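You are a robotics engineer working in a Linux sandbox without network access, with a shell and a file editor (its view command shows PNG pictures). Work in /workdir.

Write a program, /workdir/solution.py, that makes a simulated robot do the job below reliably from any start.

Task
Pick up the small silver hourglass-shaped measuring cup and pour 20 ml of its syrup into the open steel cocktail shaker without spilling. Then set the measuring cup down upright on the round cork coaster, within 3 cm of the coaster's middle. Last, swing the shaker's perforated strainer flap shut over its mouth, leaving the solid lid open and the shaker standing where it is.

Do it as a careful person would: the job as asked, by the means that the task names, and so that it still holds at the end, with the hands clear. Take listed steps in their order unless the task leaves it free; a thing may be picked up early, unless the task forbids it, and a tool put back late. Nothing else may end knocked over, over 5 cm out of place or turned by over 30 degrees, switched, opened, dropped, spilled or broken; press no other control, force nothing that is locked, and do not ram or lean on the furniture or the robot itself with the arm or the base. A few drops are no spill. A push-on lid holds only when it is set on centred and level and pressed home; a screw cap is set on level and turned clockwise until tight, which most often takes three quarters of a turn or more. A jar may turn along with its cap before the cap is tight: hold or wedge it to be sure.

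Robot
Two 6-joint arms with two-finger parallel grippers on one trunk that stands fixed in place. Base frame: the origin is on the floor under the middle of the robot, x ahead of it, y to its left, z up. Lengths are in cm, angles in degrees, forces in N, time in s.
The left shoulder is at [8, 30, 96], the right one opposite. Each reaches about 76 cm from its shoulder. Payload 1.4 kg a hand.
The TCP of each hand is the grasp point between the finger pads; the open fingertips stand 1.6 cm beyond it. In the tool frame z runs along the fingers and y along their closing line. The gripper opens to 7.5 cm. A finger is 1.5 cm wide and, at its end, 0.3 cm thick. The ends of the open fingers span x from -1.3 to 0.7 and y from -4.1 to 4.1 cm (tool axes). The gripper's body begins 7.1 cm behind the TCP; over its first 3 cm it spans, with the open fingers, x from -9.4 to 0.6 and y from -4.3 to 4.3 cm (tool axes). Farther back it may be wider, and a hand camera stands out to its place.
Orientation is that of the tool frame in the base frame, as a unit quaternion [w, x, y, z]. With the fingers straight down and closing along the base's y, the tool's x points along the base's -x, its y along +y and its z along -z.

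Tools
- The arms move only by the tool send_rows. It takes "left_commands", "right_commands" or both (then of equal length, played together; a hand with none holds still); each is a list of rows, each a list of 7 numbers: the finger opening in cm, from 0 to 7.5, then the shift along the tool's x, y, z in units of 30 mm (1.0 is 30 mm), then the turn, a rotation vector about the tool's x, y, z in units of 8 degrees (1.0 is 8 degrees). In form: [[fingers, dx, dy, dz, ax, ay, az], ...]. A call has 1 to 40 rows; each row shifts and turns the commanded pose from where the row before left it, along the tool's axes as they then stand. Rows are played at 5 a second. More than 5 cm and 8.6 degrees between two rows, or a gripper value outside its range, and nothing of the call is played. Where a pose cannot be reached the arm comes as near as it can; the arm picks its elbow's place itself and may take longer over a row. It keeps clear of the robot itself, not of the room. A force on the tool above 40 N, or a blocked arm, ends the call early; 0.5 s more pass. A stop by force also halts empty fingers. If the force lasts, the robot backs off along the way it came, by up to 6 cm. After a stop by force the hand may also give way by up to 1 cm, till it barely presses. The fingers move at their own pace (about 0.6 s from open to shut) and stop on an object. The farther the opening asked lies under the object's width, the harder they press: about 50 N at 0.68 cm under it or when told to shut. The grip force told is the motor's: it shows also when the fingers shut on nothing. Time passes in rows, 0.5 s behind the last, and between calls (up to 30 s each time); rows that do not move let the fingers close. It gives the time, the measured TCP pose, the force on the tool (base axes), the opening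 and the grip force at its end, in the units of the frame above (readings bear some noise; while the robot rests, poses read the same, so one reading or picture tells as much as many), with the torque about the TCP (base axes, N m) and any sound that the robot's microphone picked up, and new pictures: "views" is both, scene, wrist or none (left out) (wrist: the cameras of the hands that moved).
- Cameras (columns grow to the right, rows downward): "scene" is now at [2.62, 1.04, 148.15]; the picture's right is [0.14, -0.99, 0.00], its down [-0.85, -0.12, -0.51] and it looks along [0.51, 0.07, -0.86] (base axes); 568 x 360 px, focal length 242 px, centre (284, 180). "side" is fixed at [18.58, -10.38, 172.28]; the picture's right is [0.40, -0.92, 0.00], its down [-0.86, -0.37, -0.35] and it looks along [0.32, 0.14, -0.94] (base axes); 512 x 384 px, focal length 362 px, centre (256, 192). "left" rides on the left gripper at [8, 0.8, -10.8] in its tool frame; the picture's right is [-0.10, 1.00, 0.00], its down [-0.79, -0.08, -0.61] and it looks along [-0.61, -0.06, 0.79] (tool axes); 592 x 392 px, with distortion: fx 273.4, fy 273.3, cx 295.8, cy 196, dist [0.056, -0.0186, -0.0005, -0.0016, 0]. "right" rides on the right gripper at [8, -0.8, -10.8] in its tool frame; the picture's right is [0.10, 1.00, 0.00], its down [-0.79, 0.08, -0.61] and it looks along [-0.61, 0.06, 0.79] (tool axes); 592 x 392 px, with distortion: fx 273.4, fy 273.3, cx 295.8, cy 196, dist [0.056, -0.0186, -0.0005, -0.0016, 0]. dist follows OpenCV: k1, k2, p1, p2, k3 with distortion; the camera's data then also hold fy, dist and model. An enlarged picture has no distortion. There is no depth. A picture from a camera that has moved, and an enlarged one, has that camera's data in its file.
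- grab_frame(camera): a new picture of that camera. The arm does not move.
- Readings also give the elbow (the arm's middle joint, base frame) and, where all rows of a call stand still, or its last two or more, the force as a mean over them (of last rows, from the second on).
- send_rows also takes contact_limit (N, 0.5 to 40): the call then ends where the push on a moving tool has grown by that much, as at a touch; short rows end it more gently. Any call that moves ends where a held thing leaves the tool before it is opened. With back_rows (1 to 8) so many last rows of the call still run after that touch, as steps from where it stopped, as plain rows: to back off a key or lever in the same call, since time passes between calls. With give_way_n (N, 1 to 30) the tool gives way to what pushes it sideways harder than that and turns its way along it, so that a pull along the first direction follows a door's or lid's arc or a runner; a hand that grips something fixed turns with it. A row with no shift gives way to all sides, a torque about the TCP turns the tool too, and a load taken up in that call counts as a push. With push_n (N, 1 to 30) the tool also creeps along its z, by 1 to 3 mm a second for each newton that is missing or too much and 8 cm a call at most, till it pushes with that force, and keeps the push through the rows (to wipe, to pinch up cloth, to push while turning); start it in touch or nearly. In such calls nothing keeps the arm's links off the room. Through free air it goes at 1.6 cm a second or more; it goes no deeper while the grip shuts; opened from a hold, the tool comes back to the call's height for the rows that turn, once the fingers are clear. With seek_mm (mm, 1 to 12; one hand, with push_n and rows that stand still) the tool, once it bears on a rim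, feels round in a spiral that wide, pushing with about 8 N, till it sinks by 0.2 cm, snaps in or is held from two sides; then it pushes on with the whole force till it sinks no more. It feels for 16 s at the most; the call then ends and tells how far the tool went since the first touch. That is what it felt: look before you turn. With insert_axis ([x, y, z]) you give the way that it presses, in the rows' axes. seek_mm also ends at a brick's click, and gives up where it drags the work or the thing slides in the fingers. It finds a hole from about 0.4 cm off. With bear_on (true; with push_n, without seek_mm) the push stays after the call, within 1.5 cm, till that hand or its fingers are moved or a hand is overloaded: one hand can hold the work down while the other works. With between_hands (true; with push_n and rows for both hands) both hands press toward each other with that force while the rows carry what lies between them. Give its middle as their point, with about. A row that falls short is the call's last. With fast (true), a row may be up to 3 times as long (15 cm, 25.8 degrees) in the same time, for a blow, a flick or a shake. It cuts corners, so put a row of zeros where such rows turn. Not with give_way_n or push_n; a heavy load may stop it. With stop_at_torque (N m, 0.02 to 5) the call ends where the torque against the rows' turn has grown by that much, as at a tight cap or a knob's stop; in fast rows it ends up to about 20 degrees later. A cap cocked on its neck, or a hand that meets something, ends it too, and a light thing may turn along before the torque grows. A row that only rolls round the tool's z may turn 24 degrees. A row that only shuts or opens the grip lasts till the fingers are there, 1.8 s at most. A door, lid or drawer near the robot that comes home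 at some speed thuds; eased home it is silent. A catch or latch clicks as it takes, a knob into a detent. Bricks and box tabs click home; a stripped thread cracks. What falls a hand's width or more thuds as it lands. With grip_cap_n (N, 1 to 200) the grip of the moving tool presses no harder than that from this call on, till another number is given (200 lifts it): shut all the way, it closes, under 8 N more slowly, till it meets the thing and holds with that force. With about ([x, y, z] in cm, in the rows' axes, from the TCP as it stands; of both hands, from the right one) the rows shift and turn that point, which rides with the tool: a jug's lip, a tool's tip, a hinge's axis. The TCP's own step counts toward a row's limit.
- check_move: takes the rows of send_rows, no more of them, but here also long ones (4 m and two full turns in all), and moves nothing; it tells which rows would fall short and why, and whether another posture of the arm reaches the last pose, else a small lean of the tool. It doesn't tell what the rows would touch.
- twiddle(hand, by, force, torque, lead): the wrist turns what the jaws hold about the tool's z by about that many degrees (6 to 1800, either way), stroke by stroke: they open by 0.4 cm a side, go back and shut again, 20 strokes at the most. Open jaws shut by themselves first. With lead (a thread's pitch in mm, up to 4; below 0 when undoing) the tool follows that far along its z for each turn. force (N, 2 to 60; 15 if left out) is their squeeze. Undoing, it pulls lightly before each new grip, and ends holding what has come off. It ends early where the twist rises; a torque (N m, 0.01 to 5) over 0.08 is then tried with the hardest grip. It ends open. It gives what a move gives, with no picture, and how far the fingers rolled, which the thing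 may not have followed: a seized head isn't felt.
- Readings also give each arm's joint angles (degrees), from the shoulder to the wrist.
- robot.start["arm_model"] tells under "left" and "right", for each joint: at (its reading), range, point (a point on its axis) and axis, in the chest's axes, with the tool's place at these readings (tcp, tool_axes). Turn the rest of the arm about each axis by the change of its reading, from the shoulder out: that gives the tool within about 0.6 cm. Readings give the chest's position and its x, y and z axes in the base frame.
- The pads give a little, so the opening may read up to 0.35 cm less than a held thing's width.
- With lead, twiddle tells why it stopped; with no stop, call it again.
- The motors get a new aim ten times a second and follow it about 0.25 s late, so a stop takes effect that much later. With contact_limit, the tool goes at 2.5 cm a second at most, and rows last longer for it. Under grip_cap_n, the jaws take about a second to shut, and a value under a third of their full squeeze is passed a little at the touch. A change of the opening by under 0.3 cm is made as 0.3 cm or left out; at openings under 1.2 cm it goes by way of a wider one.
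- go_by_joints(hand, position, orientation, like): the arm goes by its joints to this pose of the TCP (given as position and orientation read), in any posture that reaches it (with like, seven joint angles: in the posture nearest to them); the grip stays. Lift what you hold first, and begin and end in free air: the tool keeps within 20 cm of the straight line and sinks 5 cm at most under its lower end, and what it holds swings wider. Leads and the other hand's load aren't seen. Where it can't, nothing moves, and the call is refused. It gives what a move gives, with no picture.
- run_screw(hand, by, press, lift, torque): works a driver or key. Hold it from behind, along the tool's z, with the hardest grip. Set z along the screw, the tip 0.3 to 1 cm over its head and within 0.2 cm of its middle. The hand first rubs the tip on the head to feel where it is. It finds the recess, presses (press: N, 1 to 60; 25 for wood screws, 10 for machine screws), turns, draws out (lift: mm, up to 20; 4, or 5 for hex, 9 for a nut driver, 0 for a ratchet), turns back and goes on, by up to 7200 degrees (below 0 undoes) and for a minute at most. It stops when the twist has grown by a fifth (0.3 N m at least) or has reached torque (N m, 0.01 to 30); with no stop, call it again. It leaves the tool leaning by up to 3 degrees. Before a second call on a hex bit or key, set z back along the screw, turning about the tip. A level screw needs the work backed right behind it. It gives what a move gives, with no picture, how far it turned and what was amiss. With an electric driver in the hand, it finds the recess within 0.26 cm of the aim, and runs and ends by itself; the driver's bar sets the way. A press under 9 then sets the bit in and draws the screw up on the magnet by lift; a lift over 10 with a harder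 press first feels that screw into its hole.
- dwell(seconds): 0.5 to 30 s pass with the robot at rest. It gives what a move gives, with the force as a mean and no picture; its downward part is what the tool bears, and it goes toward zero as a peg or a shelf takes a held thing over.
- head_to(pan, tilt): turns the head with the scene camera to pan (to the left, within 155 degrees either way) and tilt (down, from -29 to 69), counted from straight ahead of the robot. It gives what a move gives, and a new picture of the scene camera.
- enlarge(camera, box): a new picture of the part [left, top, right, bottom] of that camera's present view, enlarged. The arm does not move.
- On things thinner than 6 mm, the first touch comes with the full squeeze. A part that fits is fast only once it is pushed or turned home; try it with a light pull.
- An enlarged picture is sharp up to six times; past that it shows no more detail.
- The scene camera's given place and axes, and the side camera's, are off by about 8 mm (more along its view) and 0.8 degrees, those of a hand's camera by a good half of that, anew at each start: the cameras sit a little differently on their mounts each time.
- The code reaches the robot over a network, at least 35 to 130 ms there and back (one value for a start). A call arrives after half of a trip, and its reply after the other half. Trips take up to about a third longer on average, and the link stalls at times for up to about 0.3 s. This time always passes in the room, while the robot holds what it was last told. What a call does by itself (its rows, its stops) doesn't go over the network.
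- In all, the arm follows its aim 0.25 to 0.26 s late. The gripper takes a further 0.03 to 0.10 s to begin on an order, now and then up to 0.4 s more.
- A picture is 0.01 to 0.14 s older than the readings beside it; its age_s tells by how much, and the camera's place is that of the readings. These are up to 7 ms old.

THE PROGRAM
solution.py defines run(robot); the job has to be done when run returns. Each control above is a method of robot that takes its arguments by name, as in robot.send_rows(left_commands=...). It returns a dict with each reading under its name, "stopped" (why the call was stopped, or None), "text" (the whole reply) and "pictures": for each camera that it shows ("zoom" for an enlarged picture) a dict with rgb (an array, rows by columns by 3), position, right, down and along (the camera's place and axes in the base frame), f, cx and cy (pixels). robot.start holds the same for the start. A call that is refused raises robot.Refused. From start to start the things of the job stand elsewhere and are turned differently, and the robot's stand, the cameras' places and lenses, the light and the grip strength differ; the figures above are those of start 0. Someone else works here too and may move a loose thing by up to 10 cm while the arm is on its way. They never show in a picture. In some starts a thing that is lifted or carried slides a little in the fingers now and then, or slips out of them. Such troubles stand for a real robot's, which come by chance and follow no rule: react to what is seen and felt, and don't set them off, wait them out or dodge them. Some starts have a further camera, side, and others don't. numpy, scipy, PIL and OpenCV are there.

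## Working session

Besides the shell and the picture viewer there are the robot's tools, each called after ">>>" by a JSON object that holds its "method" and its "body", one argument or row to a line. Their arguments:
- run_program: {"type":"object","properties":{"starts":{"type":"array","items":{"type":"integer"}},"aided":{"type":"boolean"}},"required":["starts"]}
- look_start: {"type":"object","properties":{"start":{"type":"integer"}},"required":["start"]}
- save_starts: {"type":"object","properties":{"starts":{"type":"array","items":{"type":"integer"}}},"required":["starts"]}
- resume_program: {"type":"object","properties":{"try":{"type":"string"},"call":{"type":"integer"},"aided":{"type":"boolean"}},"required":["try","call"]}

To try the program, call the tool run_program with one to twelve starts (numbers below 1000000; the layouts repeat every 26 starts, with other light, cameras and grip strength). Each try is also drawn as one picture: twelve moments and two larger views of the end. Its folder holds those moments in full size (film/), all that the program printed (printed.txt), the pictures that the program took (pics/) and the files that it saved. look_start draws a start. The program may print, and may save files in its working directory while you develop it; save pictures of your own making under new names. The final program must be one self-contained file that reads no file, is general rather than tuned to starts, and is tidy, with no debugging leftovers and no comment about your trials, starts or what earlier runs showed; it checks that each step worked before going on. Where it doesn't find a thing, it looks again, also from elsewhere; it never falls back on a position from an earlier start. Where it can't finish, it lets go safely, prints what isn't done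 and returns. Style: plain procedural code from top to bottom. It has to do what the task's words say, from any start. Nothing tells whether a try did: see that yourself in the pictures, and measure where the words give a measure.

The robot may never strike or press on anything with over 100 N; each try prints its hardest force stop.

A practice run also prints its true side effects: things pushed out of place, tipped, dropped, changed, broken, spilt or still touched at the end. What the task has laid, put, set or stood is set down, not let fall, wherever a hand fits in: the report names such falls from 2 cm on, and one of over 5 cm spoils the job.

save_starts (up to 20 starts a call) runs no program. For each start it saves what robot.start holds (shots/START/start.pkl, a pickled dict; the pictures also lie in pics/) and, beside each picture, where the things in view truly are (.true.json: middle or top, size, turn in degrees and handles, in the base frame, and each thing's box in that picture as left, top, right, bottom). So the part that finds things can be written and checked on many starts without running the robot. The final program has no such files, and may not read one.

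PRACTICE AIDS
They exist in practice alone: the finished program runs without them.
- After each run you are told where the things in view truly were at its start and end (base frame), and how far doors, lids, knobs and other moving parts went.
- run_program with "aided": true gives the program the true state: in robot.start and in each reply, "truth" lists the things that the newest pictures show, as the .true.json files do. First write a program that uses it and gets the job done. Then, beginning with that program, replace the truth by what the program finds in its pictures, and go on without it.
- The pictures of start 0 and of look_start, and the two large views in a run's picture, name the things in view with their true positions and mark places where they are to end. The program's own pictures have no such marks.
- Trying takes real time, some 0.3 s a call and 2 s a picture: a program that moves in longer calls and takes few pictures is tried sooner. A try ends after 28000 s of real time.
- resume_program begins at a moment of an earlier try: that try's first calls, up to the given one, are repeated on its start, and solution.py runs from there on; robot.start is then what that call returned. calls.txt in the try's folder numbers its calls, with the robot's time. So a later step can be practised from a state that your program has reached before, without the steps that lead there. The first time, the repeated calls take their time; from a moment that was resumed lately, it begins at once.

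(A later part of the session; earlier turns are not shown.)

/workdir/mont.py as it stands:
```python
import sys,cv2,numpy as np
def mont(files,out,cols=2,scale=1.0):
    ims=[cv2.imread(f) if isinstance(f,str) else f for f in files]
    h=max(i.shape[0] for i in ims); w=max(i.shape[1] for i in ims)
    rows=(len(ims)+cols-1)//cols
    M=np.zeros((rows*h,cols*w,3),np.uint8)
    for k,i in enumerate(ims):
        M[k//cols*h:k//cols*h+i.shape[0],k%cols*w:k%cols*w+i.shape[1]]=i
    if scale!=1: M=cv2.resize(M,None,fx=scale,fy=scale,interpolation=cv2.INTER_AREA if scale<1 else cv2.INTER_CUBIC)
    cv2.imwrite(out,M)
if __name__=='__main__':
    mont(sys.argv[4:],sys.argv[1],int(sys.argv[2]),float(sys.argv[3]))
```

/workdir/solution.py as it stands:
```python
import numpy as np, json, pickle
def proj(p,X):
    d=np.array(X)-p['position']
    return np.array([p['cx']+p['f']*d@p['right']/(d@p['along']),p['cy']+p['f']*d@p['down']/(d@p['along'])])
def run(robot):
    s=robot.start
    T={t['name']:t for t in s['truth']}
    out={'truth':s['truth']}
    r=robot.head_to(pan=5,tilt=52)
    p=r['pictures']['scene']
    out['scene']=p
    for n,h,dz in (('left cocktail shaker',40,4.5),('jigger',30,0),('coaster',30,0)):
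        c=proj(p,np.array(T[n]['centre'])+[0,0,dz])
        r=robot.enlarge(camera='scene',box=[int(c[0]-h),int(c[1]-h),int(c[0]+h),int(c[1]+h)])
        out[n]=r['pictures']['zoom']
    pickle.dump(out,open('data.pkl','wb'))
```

View /workdir/v/a.png

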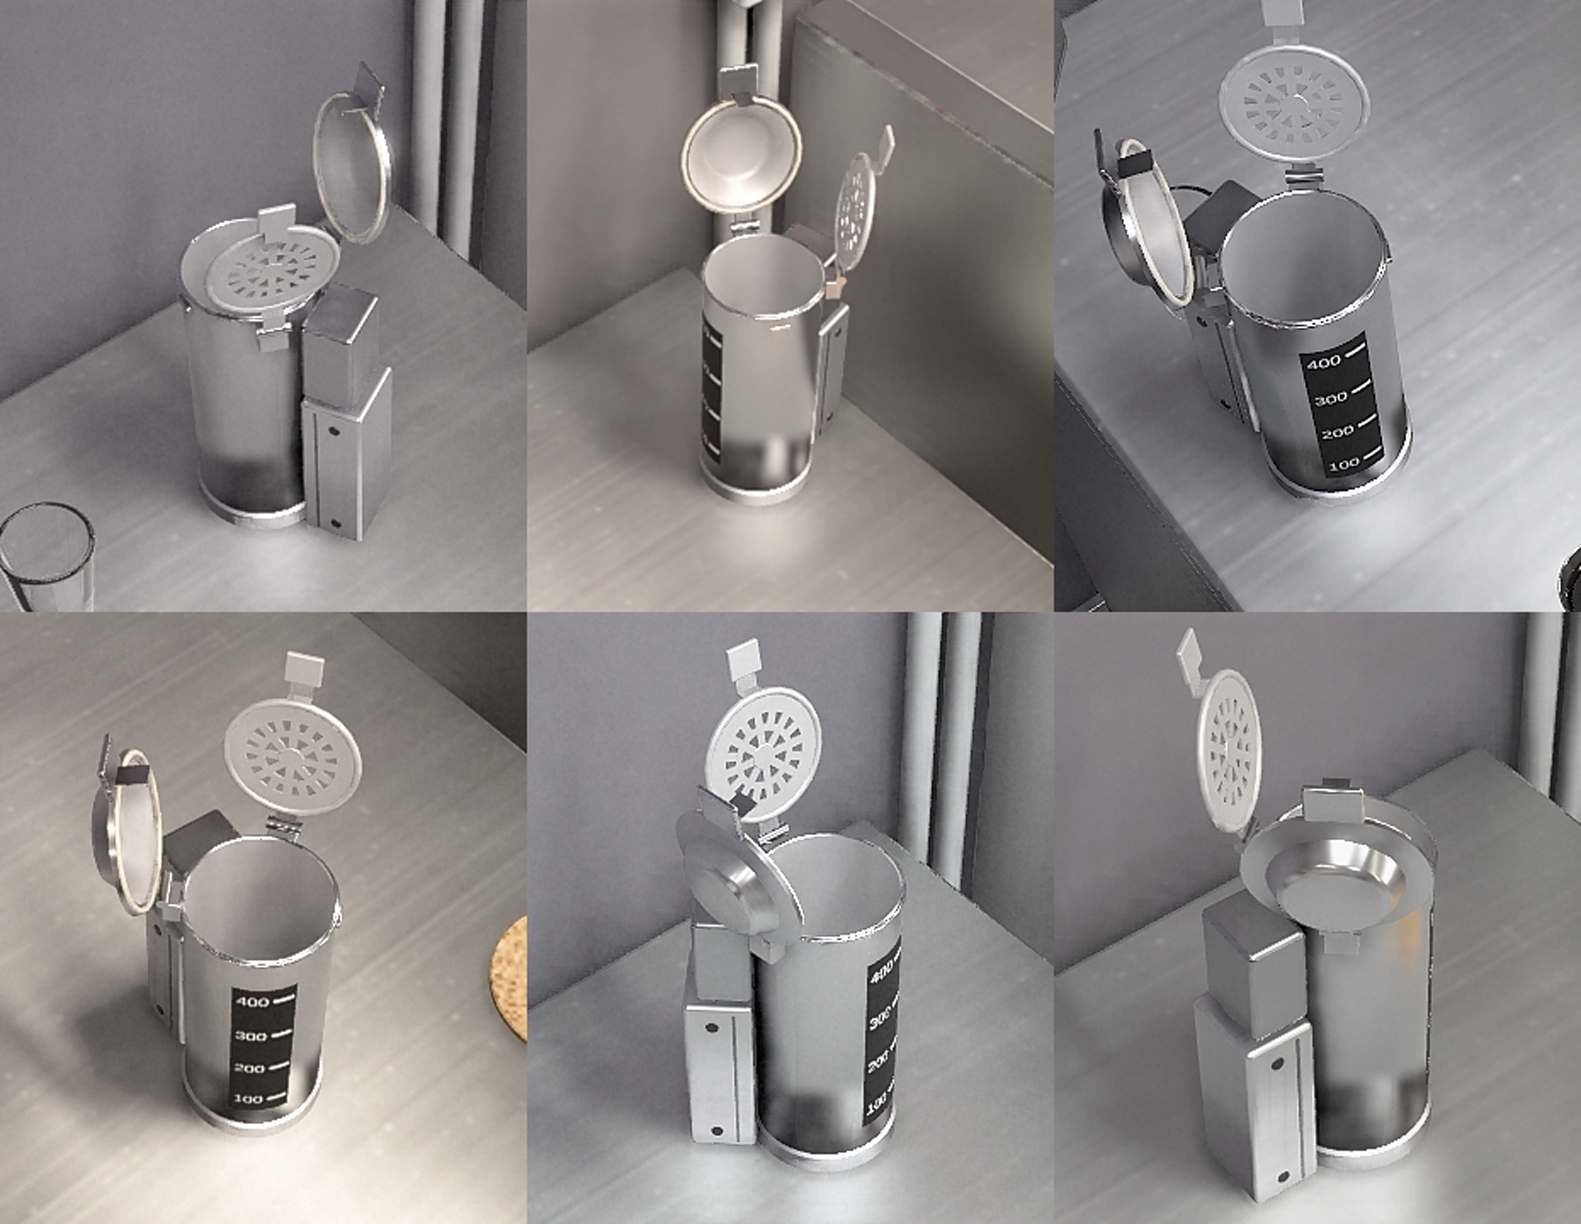

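View /workdir/v/b.png

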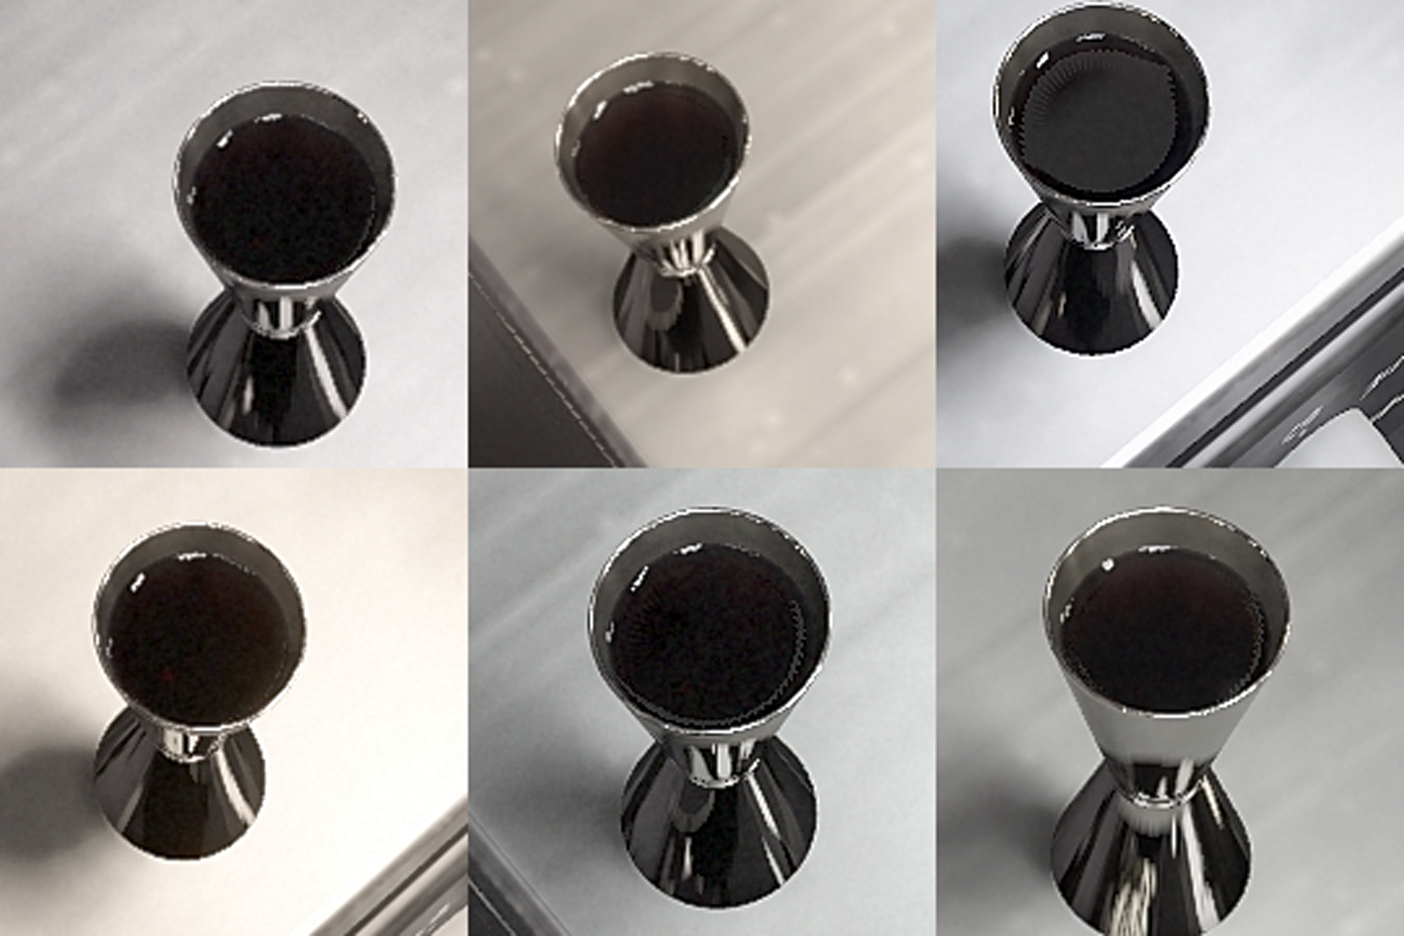

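```bash
cd /workdir; cat > lib0.py <<'E'
import numpy as np, json, pickle, cv2
from scipy.spatial.transform import Rotation as Rot
def proj(p,X):
    d=np.array(X)-p['position']
    return np.stack([p['cx']+p['f']*(d@p['right'])/(d@p['along']),p['cy']+p['f']*(d@p['down'])/(d@p['along'])],-1)
def pose(r,h):
    q=r[h+'_orientation']
    return np.array(r[h+'_position'],float),Rot.from_quat([q[1],q[2],q[3],q[0]]).as_matrix()
def rv(v): return Rot.from_rotvec(np.radians(v)).as_matrix()
def tool(yaw,pitch):
    y,p=np.radians([yaw,pitch])
    z=np.array([np.cos(y)*np.cos(p),np.sin(y)*np.cos(p),-np.sin(p)]); Y=np.array([-np.sin(y),np.cos(y),0])
    return np.stack([np.cross(Y,z),Y,z],1)
def rows_to(p0,R0,p1,R1,g,step=3.0,turn=7.0):
    w=Rot.from_matrix(R0.T@R1).as_rotvec(degrees=True)
    n=int(max(1,np.ceil(np.linalg.norm(p1-p0)/step),np.ceil(np.linalg.norm(w)/turn)))
    rows=[];R=R0
    for i in range(n):
        rows.append([g,*(R.T@(p1-p0)/n/3),*(w/n/8)]); R=R@rv(w/n)
    return [[float(x) for x in r] for r in rows]
class Arm:
    def __init__(s,robot,h):
        s.robot=robot;s.h=h;s.p,s.R=pose(robot.start,h);s.g=7.5;s.r=robot.start
    def go(s,p,R,g=None,step=3.,turn=7.,still=0,**kw):
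        if g is not None: s.g=g
        p=np.array(p,float)
        rows=rows_to(s.p,s.R,p,R,s.g,step,turn)+[[s.g,0,0,0,0,0,0]]*still
        while rows:
            k=dict(kw)
            if len(rows)>40: k.pop('views',None)
            s.r=s.robot.send_rows(**{s.h+'_commands':rows[:40]},**k); rows=rows[40:]
        s.p,s.R=p,R
        mp,mR=pose(s.r,s.h)
        print('go',np.round(p,1),'err',np.round(mp-p,2),np.round(Rot.from_matrix(mR@R.T).as_rotvec(degrees=True),1),'q',s.r[s.h+'_joint angles'],'F',s.r[s.h+'_contact_force'],'w',s.r[s.h+'_gripper_width'],s.r[s.h+'_finger_force'],s.r['stopped'])
        return s.r
def zoom(robot,cam,p,X,h):
    c=proj(p,X)
    return robot.enlarge(camera=cam,box=[int(c[0]-h),int(c[1]-h),int(c[0]+h),int(c[1]+h)])['pictures']['zoom']
E
cat lib0.py > solution.py; cat >> solution.py <<'E'
def run(robot):
    s=robot.start
    T={t['name']:t for t in s['truth']}
    J=np.array(T['jigger']['centre'])
    out=[]
    A=Arm(robot,'left')
    yaw=np.degrees(np.arctan2(J[1]-30,J[0]-6))
    R=tool(yaw,40)
    d=np.array([np.cos(np.radians(yaw)),np.sin(np.radians(yaw)),0])
    A.go(J-8*d+[0,0,14],tool(yaw,70))
    r=A.go(J-1*d+[0,0,9],tool(yaw,90),views='wrist');out.append(r)
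    out.append(zoom(robot,'left',r['pictures']['left'],J+[0,0,4],70))
    A.go(J-8*d+[0,0,8],R)
    r=A.go(J-8*d+[0,0,2],R,views='both');out.append(r)
    print(r['text'])
    out.append(zoom(robot,'left',r['pictures']['left'],J,90))
    for i in range(3): A.go(A.p,A.R,still=1)
    r=A.go(J-4*d+[0,0,1],R,views='both');out.append(r)
    out.append(zoom(robot,'left',r['pictures']['left'],J,120))
    out.append(zoom(robot,'scene',r['pictures']['scene'],J,40))
    out.append(zoom(robot,'side',r['pictures']['side'],J,60))
    print(robot.check_move(left_commands=[[7.5,0,0,20,0,0,0]]))
    pickle.dump(out,open('data.pkl','wb'))
E
```

```text
(no output)
```

>>> {"method": "run_program", "body": {
  "starts": [4],
  "aided": true
}}

```text
start 4: the program crashed; ended at 11 s after 12 calls; force stops 0; side effects: none; picture: runs/005_start4/film.png
truly, at the start (base frame, cm): jigger middle [46.3, 3.0, 76.4], turned -164.0 degrees; left cocktail shaker middle [65.3, 7.3, 79.9], turned -169.0 degrees; coaster middle [56.1, -9.6, 72.3], turned -107.0 degrees; left cocktail shaker strainer middle [61.9, 5.1, 92.5], turned to 102.0 degrees (shut 0.0, open 104.0); shot glass middle [50.6, 27.6, 75.0], turned 45.0 degrees; glasswasher start button middle [47.4, -26.2, 64.1], slid to -0.0 (shut 0.0, open 0.2); glasswasher program dial middle [28.3, -8.4, 64.7], turned to 0.0 degrees (shut 0.0, open 240.0); left cocktail shaker lid middle [70.0, 6.0, 91.9], turned to 102.1 degrees (shut 0.0, open 104.0)
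truly, at the end (base frame, cm): jigger middle [46.3, 3.0, 76.4], turned -164.0 degrees; left cocktail shaker middle [65.3, 7.3, 79.9], turned -169.0 degrees; coaster middle [56.1, -9.6, 72.3], turned -107.0 degrees; left cocktail shaker strainer middle [61.9, 5.1, 92.5], turned to 102.0 degrees (shut 0.0, open 104.0); shot glass middle [50.6, 27.6, 75.0], turned 45.0 degrees; glasswasher program dial middle [28.3, -8.4, 64.7], turned to 0.0 degrees (shut 0.0, open 240.0); glasswasher start button middle [47.4, -26.2, 64.1], slid to -0.0 (shut 0.0, open 0.2); left cocktail shaker lid middle [70.0, 6.0, 91.9], turned to 102.1 degrees (shut 0.0, open 104.0); glasswasher door middle [38.0, -11.5, 40.2], turned to -0.0 degrees (shut 0.0, open 88.0)
truly, parts that move: left cocktail shaker strainer turns from 0 (shut) to 104 (open) degrees: 102 at the start, 102 to 102 on the way, 102 at the end; glasswasher start button slides from 0 (shut) to 2 (open) mm: -0 at the start, -0 to -0 on the way, -0 at the end; glasswasher program dial turns from 0 (shut) to 240 (open) degrees: 0 at the start, 0 to 0 on the way, 0 at the end; left cocktail shaker lid turns from 0 (shut) to 104 (open) degrees: 102.1 at the start, 102.1 to 102.1 on the way, 102.1 at the end; glasswasher door turns from 0 (shut) to 88 (open) degrees: -0 at the start, -0 to -0 on the way, -0 at the end
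go [39.7  7.5 90.4] err [-0.35  0.1   0.29] [-0.4  0.3  0.5] q [33.8, 21.3, 0.0, 95.8, 43.0, 89.7, 0.6] F [-7.2, 5.2, -1.9] w 7.52 0.0 None
go [45.5  3.6 85.4] err [ 1.3  -0.96  0.24] [-2.7 -3.7 -0. ] q [33.8, 70.3, 0.0, 21.9, 83.1, 89.9, 0.0] F [-7.0, 6.0, -2.7] w 7.52 0.0 None
go [39.7  7.5 84.4] err [-0.07 -0.07 -0.29] [0.3 0.5 0.2] q [34.0, 13.3, 0.0, 138.0, -20.6, 90.2, 0.2] F [1.6, -2.3, -3.5] w 7.52 0.1 None
go [39.7  7.5 78.4] err [ 0.15 -0.13  0.39] [-0.5 -0.3  0.2] q [33.9, 25.4, 0.0, 140.9, -36.9, 90.1, 0.3] F [-2.0, -0.2, 3.4] w 7.52 0.1 None
time: 6.6
left_position: [39.8, 7.32, 78.79]
left_orientation: [0.408, 0.261, 0.866, -0.125]
left_contact_force: [-2.0, -0.2, 3.4]
left_wrist_torque: [0.05, 0.09, 0.07]
left_gripper_width: 7.52
left_finger_force: 0.1
left_joint angles: [33.9, 25.4, 0.0, 140.9, -36.9, 90.1, 0.3]
left_elbow: [17.08, 22.61, 119.8]
right_position: [39.76, -29.98, 88.47]
right_orientation: [0.002, -0.001, 1.0, 0.006]
right_contact_force: [0.2, -1.1, -0.3]
right_wrist_torque: [0.01, 0.0, -0.01]
right_gripper_width: 7.52
right_finger_force: 0.1
right_joint angles: [-0.2, 26.8, 0.0, 93.3, 59.8, 89.3, -0.3]
right_elbow: [19.9, -30.11, 119.61]
left joints allow a turn about the tool's z of: [120.0, -120.0]
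chest position: [-0.01, -0.01, 96.01]
chest axes: [[1.0, 0.0, 0.0], [0.0, 1.0, 0.0], [0.0, 0.0, 1.0]]
head pan, tilt: [-6.9, 57.2]
go [39.7  7.5 78.4] err [ 0.14 -0.12  0.37] [-0.5 -0.3  0.2] q [33.9, 25.4, 0.0, 140.9, -36.8, 90.2, 0.3] F [-1.5, -0.7, 2.0] w 7.52 0.0 None
go [39.7  7.5 78.4] err [ 0.13 -0.11  0.37] [-0.5 -0.3  0.2] q [33.9, 25.4, 0.0, 140.9, -36.8, 90.2, 0.3] F [-0.5, 0.5, 2.7] w 7.52 0.1 None
go [39.7  7.5 78.4] err [ 0.13 -0.11  0.36] [-0.4 -0.3  0.2] q [33.9, 25.4, 0.0, 140.9, -36.8, 90.2, 0.3] F [-1.7, -0.2, 2.3] w 7.52 0.1 None
go [43.   5.2 77.4] err [ 0.07 -0.05  0.44] [-0.5 -0.6  0.2] q [33.8, 32.4, 0.0, 131.3, -34.4, 90.1, 0.2] F [-4.0, 2.5, 2.9] w 7.52 0.1 None
Traceback (most recent call last):
  File "solution.py", line 59, in run
    out.append(zoom(robot,'side',r['pictures']['side'],J,60))
                                 ~~~~~~~~~~~~~^^^^^^^^
KeyError: 'side'
```

```bash
cd /workdir; ls runs/005_start4/pics/*.png;  python3 mont.py v/a.png 3 1 runs/005_start4/pics/00[1-9]*.png
```

```text
runs/005_start4/pics/000_left.png
runs/005_start4/pics/000_right.png
runs/005_start4/pics/000_scene.png
runs/005_start4/pics/000_side.png
runs/005_start4/pics/002_left.png
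runs/005_start4/pics/003_zoom.png
runs/005_start4/pics/006_left.png
runs/005_start4/pics/006_scene.png
runs/005_start4/pics/007_zoom.png
runs/005_start4/pics/011_left.png
runs/005_start4/pics/011_scene.png
runs/005_start4/pics/012_zoom.png
runs/005_start4/pics/013_zoom.png
```

View /workdir/v/a.png

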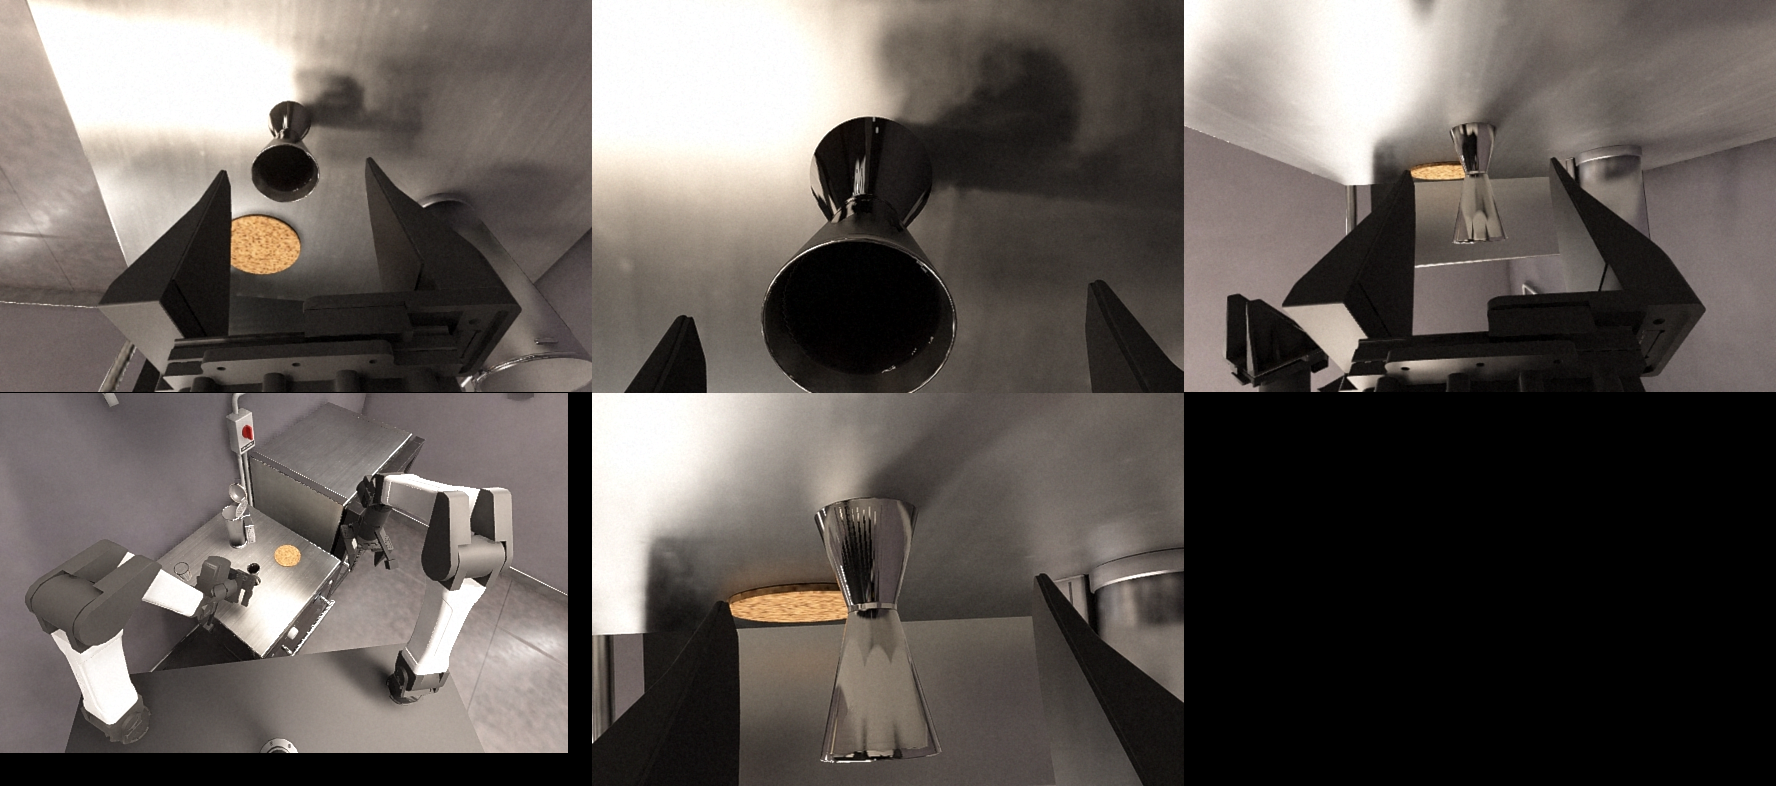

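```bash
cd /workdir; cat runs/005_start4/pics/012_zoom.json; echo; cat runs/005_start4/pics/007_zoom.json; echo; cat runs/005_start4/pics/003_zoom.json; python3 - <<'E'
import cv2,numpy as np
from mont import mont
def g(i,e=0.7): return (255*(i/255.)**e).astype(np.uint8)
a=g(cv2.imread('runs/005_start4/pics/012_zoom.png'))
b=g(cv2.imread('runs/005_start4/pics/003_zoom.png'),0.5)
c=g(cv2.imread('runs/005_start4/pics/013_zoom.png'))
mont([a[:,170:420],b[:,150:400]],'v/a.png',2,2.6)
cv2.imwrite('v/b.png',c)
E
```

```text
{"position": [32.33, 13.27, 78.5], "right": [0.6027, 0.7947, 0.073], "down": [-0.0214, -0.0755, 0.9969], "along": [0.7977, -0.6023, -0.0284], "f": 452.1, "cx": 293.6, "cy": 237.8, "age_s": 0.03}
{"position": [29.08, 15.42, 79.49], "right": [0.6022, 0.795, 0.0728], "down": [-0.0184, -0.0774, 0.9968], "along": [0.7982, -0.6016, -0.032], "f": 600.8, "cx": 288.7, "cy": 265.3, "age_s": 0.048}
{"position": [40.01, 8.15, 95.84], "right": [0.6343, 0.773, 0.0058], "down": [0.5621, -0.4663, 0.6831], "along": [0.5308, -0.43, -0.7303], "f": 776.6, "cx": 297.9, "cy": 389.5, "age_s": 0.039}
```

View /workdir/v/a.png

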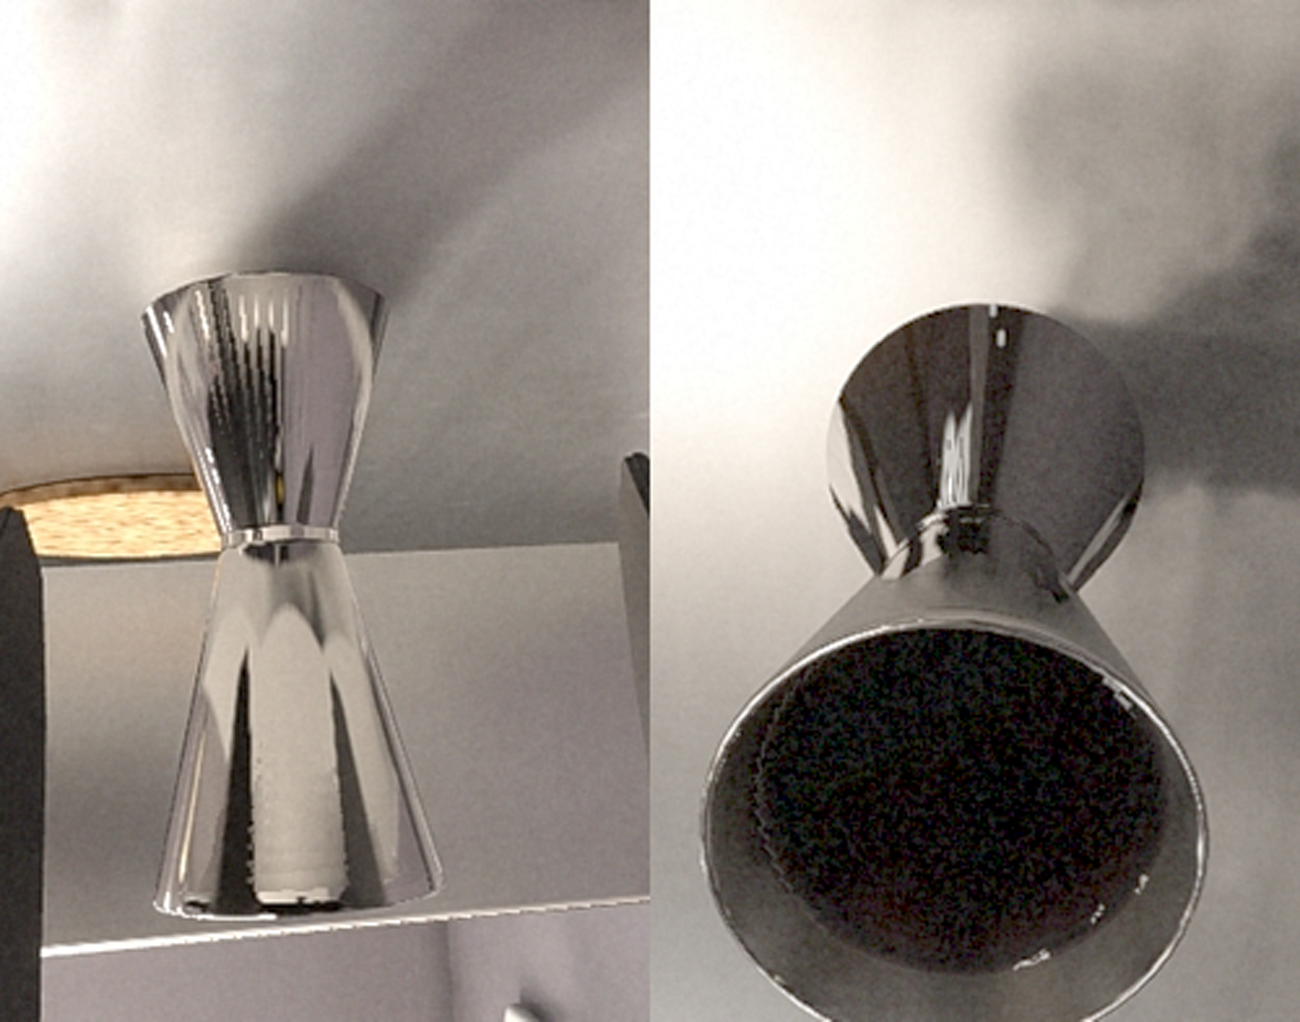

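View /workdir/v/b.png

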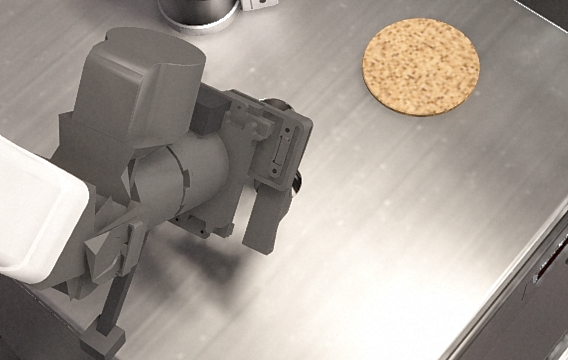

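```bash
cd /workdir; cat lib0.py > solution.py; cat >> solution.py <<'E'
def run(robot):
    out=[]
    A=Arm(robot,'left')
    r=robot.head_to(pan=25,tilt=45)
    P=np.array([42,8,112.])
    A.go([39,28,108],tool(0,60))
    for R,g in ((tool(-75,10),7.5),(tool(-75,10)@rv([0,0,45]),7.5),(tool(-75,10)@rv([0,0,-45]),7.5),(tool(-75,10)@rv([0,0,-45]),0),(tool(-75,10)@rv([0,0,45]),0),(tool(-75,10)@rv([0,0,45]),2)):
        r=A.go(P,R,g=g,still=3,views='both')
        z=zoom(robot,'scene',r['pictures']['scene'],P-R[:,2]*9-R[:,0]*1,75)
        out.append((r,z))
    pickle.dump(out,open('data.pkl','wb'))
E
```

```text
(no output)
```

>>> {"method": "run_program", "body": {
  "starts": [4]
}}

```text
start 4: the program ran to its end; ended at 21 s after 14 calls; force stops 0; side effects: none; picture: runs/006_start4/film.png
truly, at the start (base frame, cm): jigger middle [46.3, 3.0, 76.4], turned -164.0 degrees; left cocktail shaker middle [65.3, 7.3, 79.9], turned -169.0 degrees; coaster middle [56.1, -9.6, 72.3], turned -107.0 degrees; left cocktail shaker strainer middle [61.9, 5.1, 92.5], turned to 102.0 degrees (shut 0.0, open 104.0); shot glass middle [50.6, 27.6, 75.0], turned 45.0 degrees; glasswasher start button middle [47.4, -26.2, 64.1], slid to -0.0 (shut 0.0, open 0.2); glasswasher program dial middle [28.3, -8.4, 64.7], turned to 0.0 degrees (shut 0.0, open 240.0); left cocktail shaker lid middle [70.0, 6.0, 91.9], turned to 102.1 degrees (shut 0.0, open 104.0)
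truly, at the end (base frame, cm): jigger middle [46.3, 3.0, 76.4], turned -164.0 degrees; left cocktail shaker middle [65.3, 7.3, 79.9], turned -169.0 degrees; coaster middle [56.1, -9.6, 72.3], turned -107.0 degrees; left cocktail shaker strainer middle [61.9, 5.1, 92.5], turned to 102.0 degrees (shut 0.0, open 104.0); glasswasher start button middle [47.4, -26.2, 64.1], slid to -0.0 (shut 0.0, open 0.2); left cocktail shaker lid middle [70.0, 6.0, 91.9], turned to 102.1 degrees (shut 0.0, open 104.0); glasswasher program dial middle [28.3, -8.4, 64.7], turned to 0.0 degrees (shut 0.0, open 240.0); shot glass middle [50.6, 27.6, 75.0], turned 45.0 degrees
truly, parts that move: left cocktail shaker strainer turns from 0 (shut) to 104 (open) degrees: 102 at the start, 102 to 102 on the way, 102 at the end; glasswasher start button slides from 0 (shut) to 2 (open) mm: -0 at the start, -0 to -0 on the way, -0 at the end; glasswasher program dial turns from 0 (shut) to 240 (open) degrees: 0 at the start, 0 to 0 on the way, 0 at the end; left cocktail shaker lid turns from 0 (shut) to 104 (open) degrees: 102.1 at the start, 102.1 to 102.1 on the way, 102.1 at the end
go [ 39.  28. 108.] err [-0.08  0.08 -0.5 ] [-0.3  0.7 -0.3] q [3.6, -1.7, 0.0, 86.4, 66.0, 91.4, 3.1] F [-4.3, 1.3, -4.4] w 7.52 0.1 None
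go [ 42.   8. 112.] err [-0.03  0.32  0.22] [0.1 0.1 0.8] q [11.9, -3.7, 0.0, 108.0, 6.7, 29.3, -18.4] F [-2.1, 0.8, 0.2] w 7.52 0.1 None
go [ 42.   8. 112.] err [ 0.14  0.13 -0.12] [-0.   0.4  0.2] q [14.3, -9.0, 0.0, 116.6, 2.4, 30.8, -61.9] F [2.0, 1.1, 0.5] w 7.52 0.0 None
go [ 42.   8. 112.] err [-0.21 -0.02  0.02] [-0.  -0.2 -0.1] q [9.7, 2.7, 0.0, 104.5, 5.7, 26.4, 24.0] F [-3.9, -0.6, -1.7] w 7.52 0.0 None
go [ 42.   8. 112.] err [-0.2  -0.01  0.01] [ 0.2 -0.2 -0.2] q [9.7, 2.7, 0.0, 104.5, 5.9, 26.4, 23.9] F [-2.8, -0.3, -2.3] w 0.0 40.5 None
go [ 42.   8. 112.] err [ 0.18  0.07 -0.06] [-0.1  0.6  0. ] q [14.3, -8.9, 0.0, 116.4, 2.5, 30.8, -61.7] F [3.1, -0.1, 1.3] w 0.0 40.2 None
go [ 42.   8. 112.] err [ 0.18  0.06 -0.18] [-0.3  0.4  0.1] q [14.3, -8.9, 0.0, 116.8, 1.7, 30.8, -61.6] F [3.0, 0.0, 1.5] w 2.0 0.1 None
```

```bash
cd /workdir; cat > t1.py <<'E'
from lib0 import *
from mont import mont
D=pickle.load(open('runs/006_start4/data.pkl','rb'))
ims=[]
for r,z in D:
    im=(255*(z['rgb'][:,:,::-1]/255.)**0.7).astype(np.uint8).copy()
    im=cv2.resize(im,None,fx=1.5,fy=1.5,interpolation=cv2.INTER_CUBIC)
    p,R=pose(r,'left')
    def L(a,b,c):
        u=proj(z,p+np.array([a,b])@R.T)*1.5
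        cv2.line(im,tuple(int(v) for v in u[0]),tuple(int(v) for v in u[1]),c,1,cv2.LINE_AA)
    def box(lo,hi,c):
        import itertools
        C=list(itertools.product(*zip(lo,hi)))
        for a in C:
            for b in C:
                if sum(x!=y for x,y in zip(a,b))==1: L(a,b,c)
    box([-9.4,-4.3,-10.1],[0.6,4.3,-7.1],(0,255,0))
    box([-1.3,-4.1,0],[0.7,4.1,1.6],(0,255,255))
    L([0,0,0],[8,.8,-10.8],(255,0,0)); L([-4.34,0,0],[-4.34,0,-16.7],(0,0,255))
    ims.append(im[:,100:750])
mont(ims,'v/a.png',3,1)
mont([D[i][0]['pictures']['left']['rgb'][:,:,::-1] for i in (0,3,5)],'v/b.png',3,1)
E
python3 t1.py
```

```text
(no output)
```

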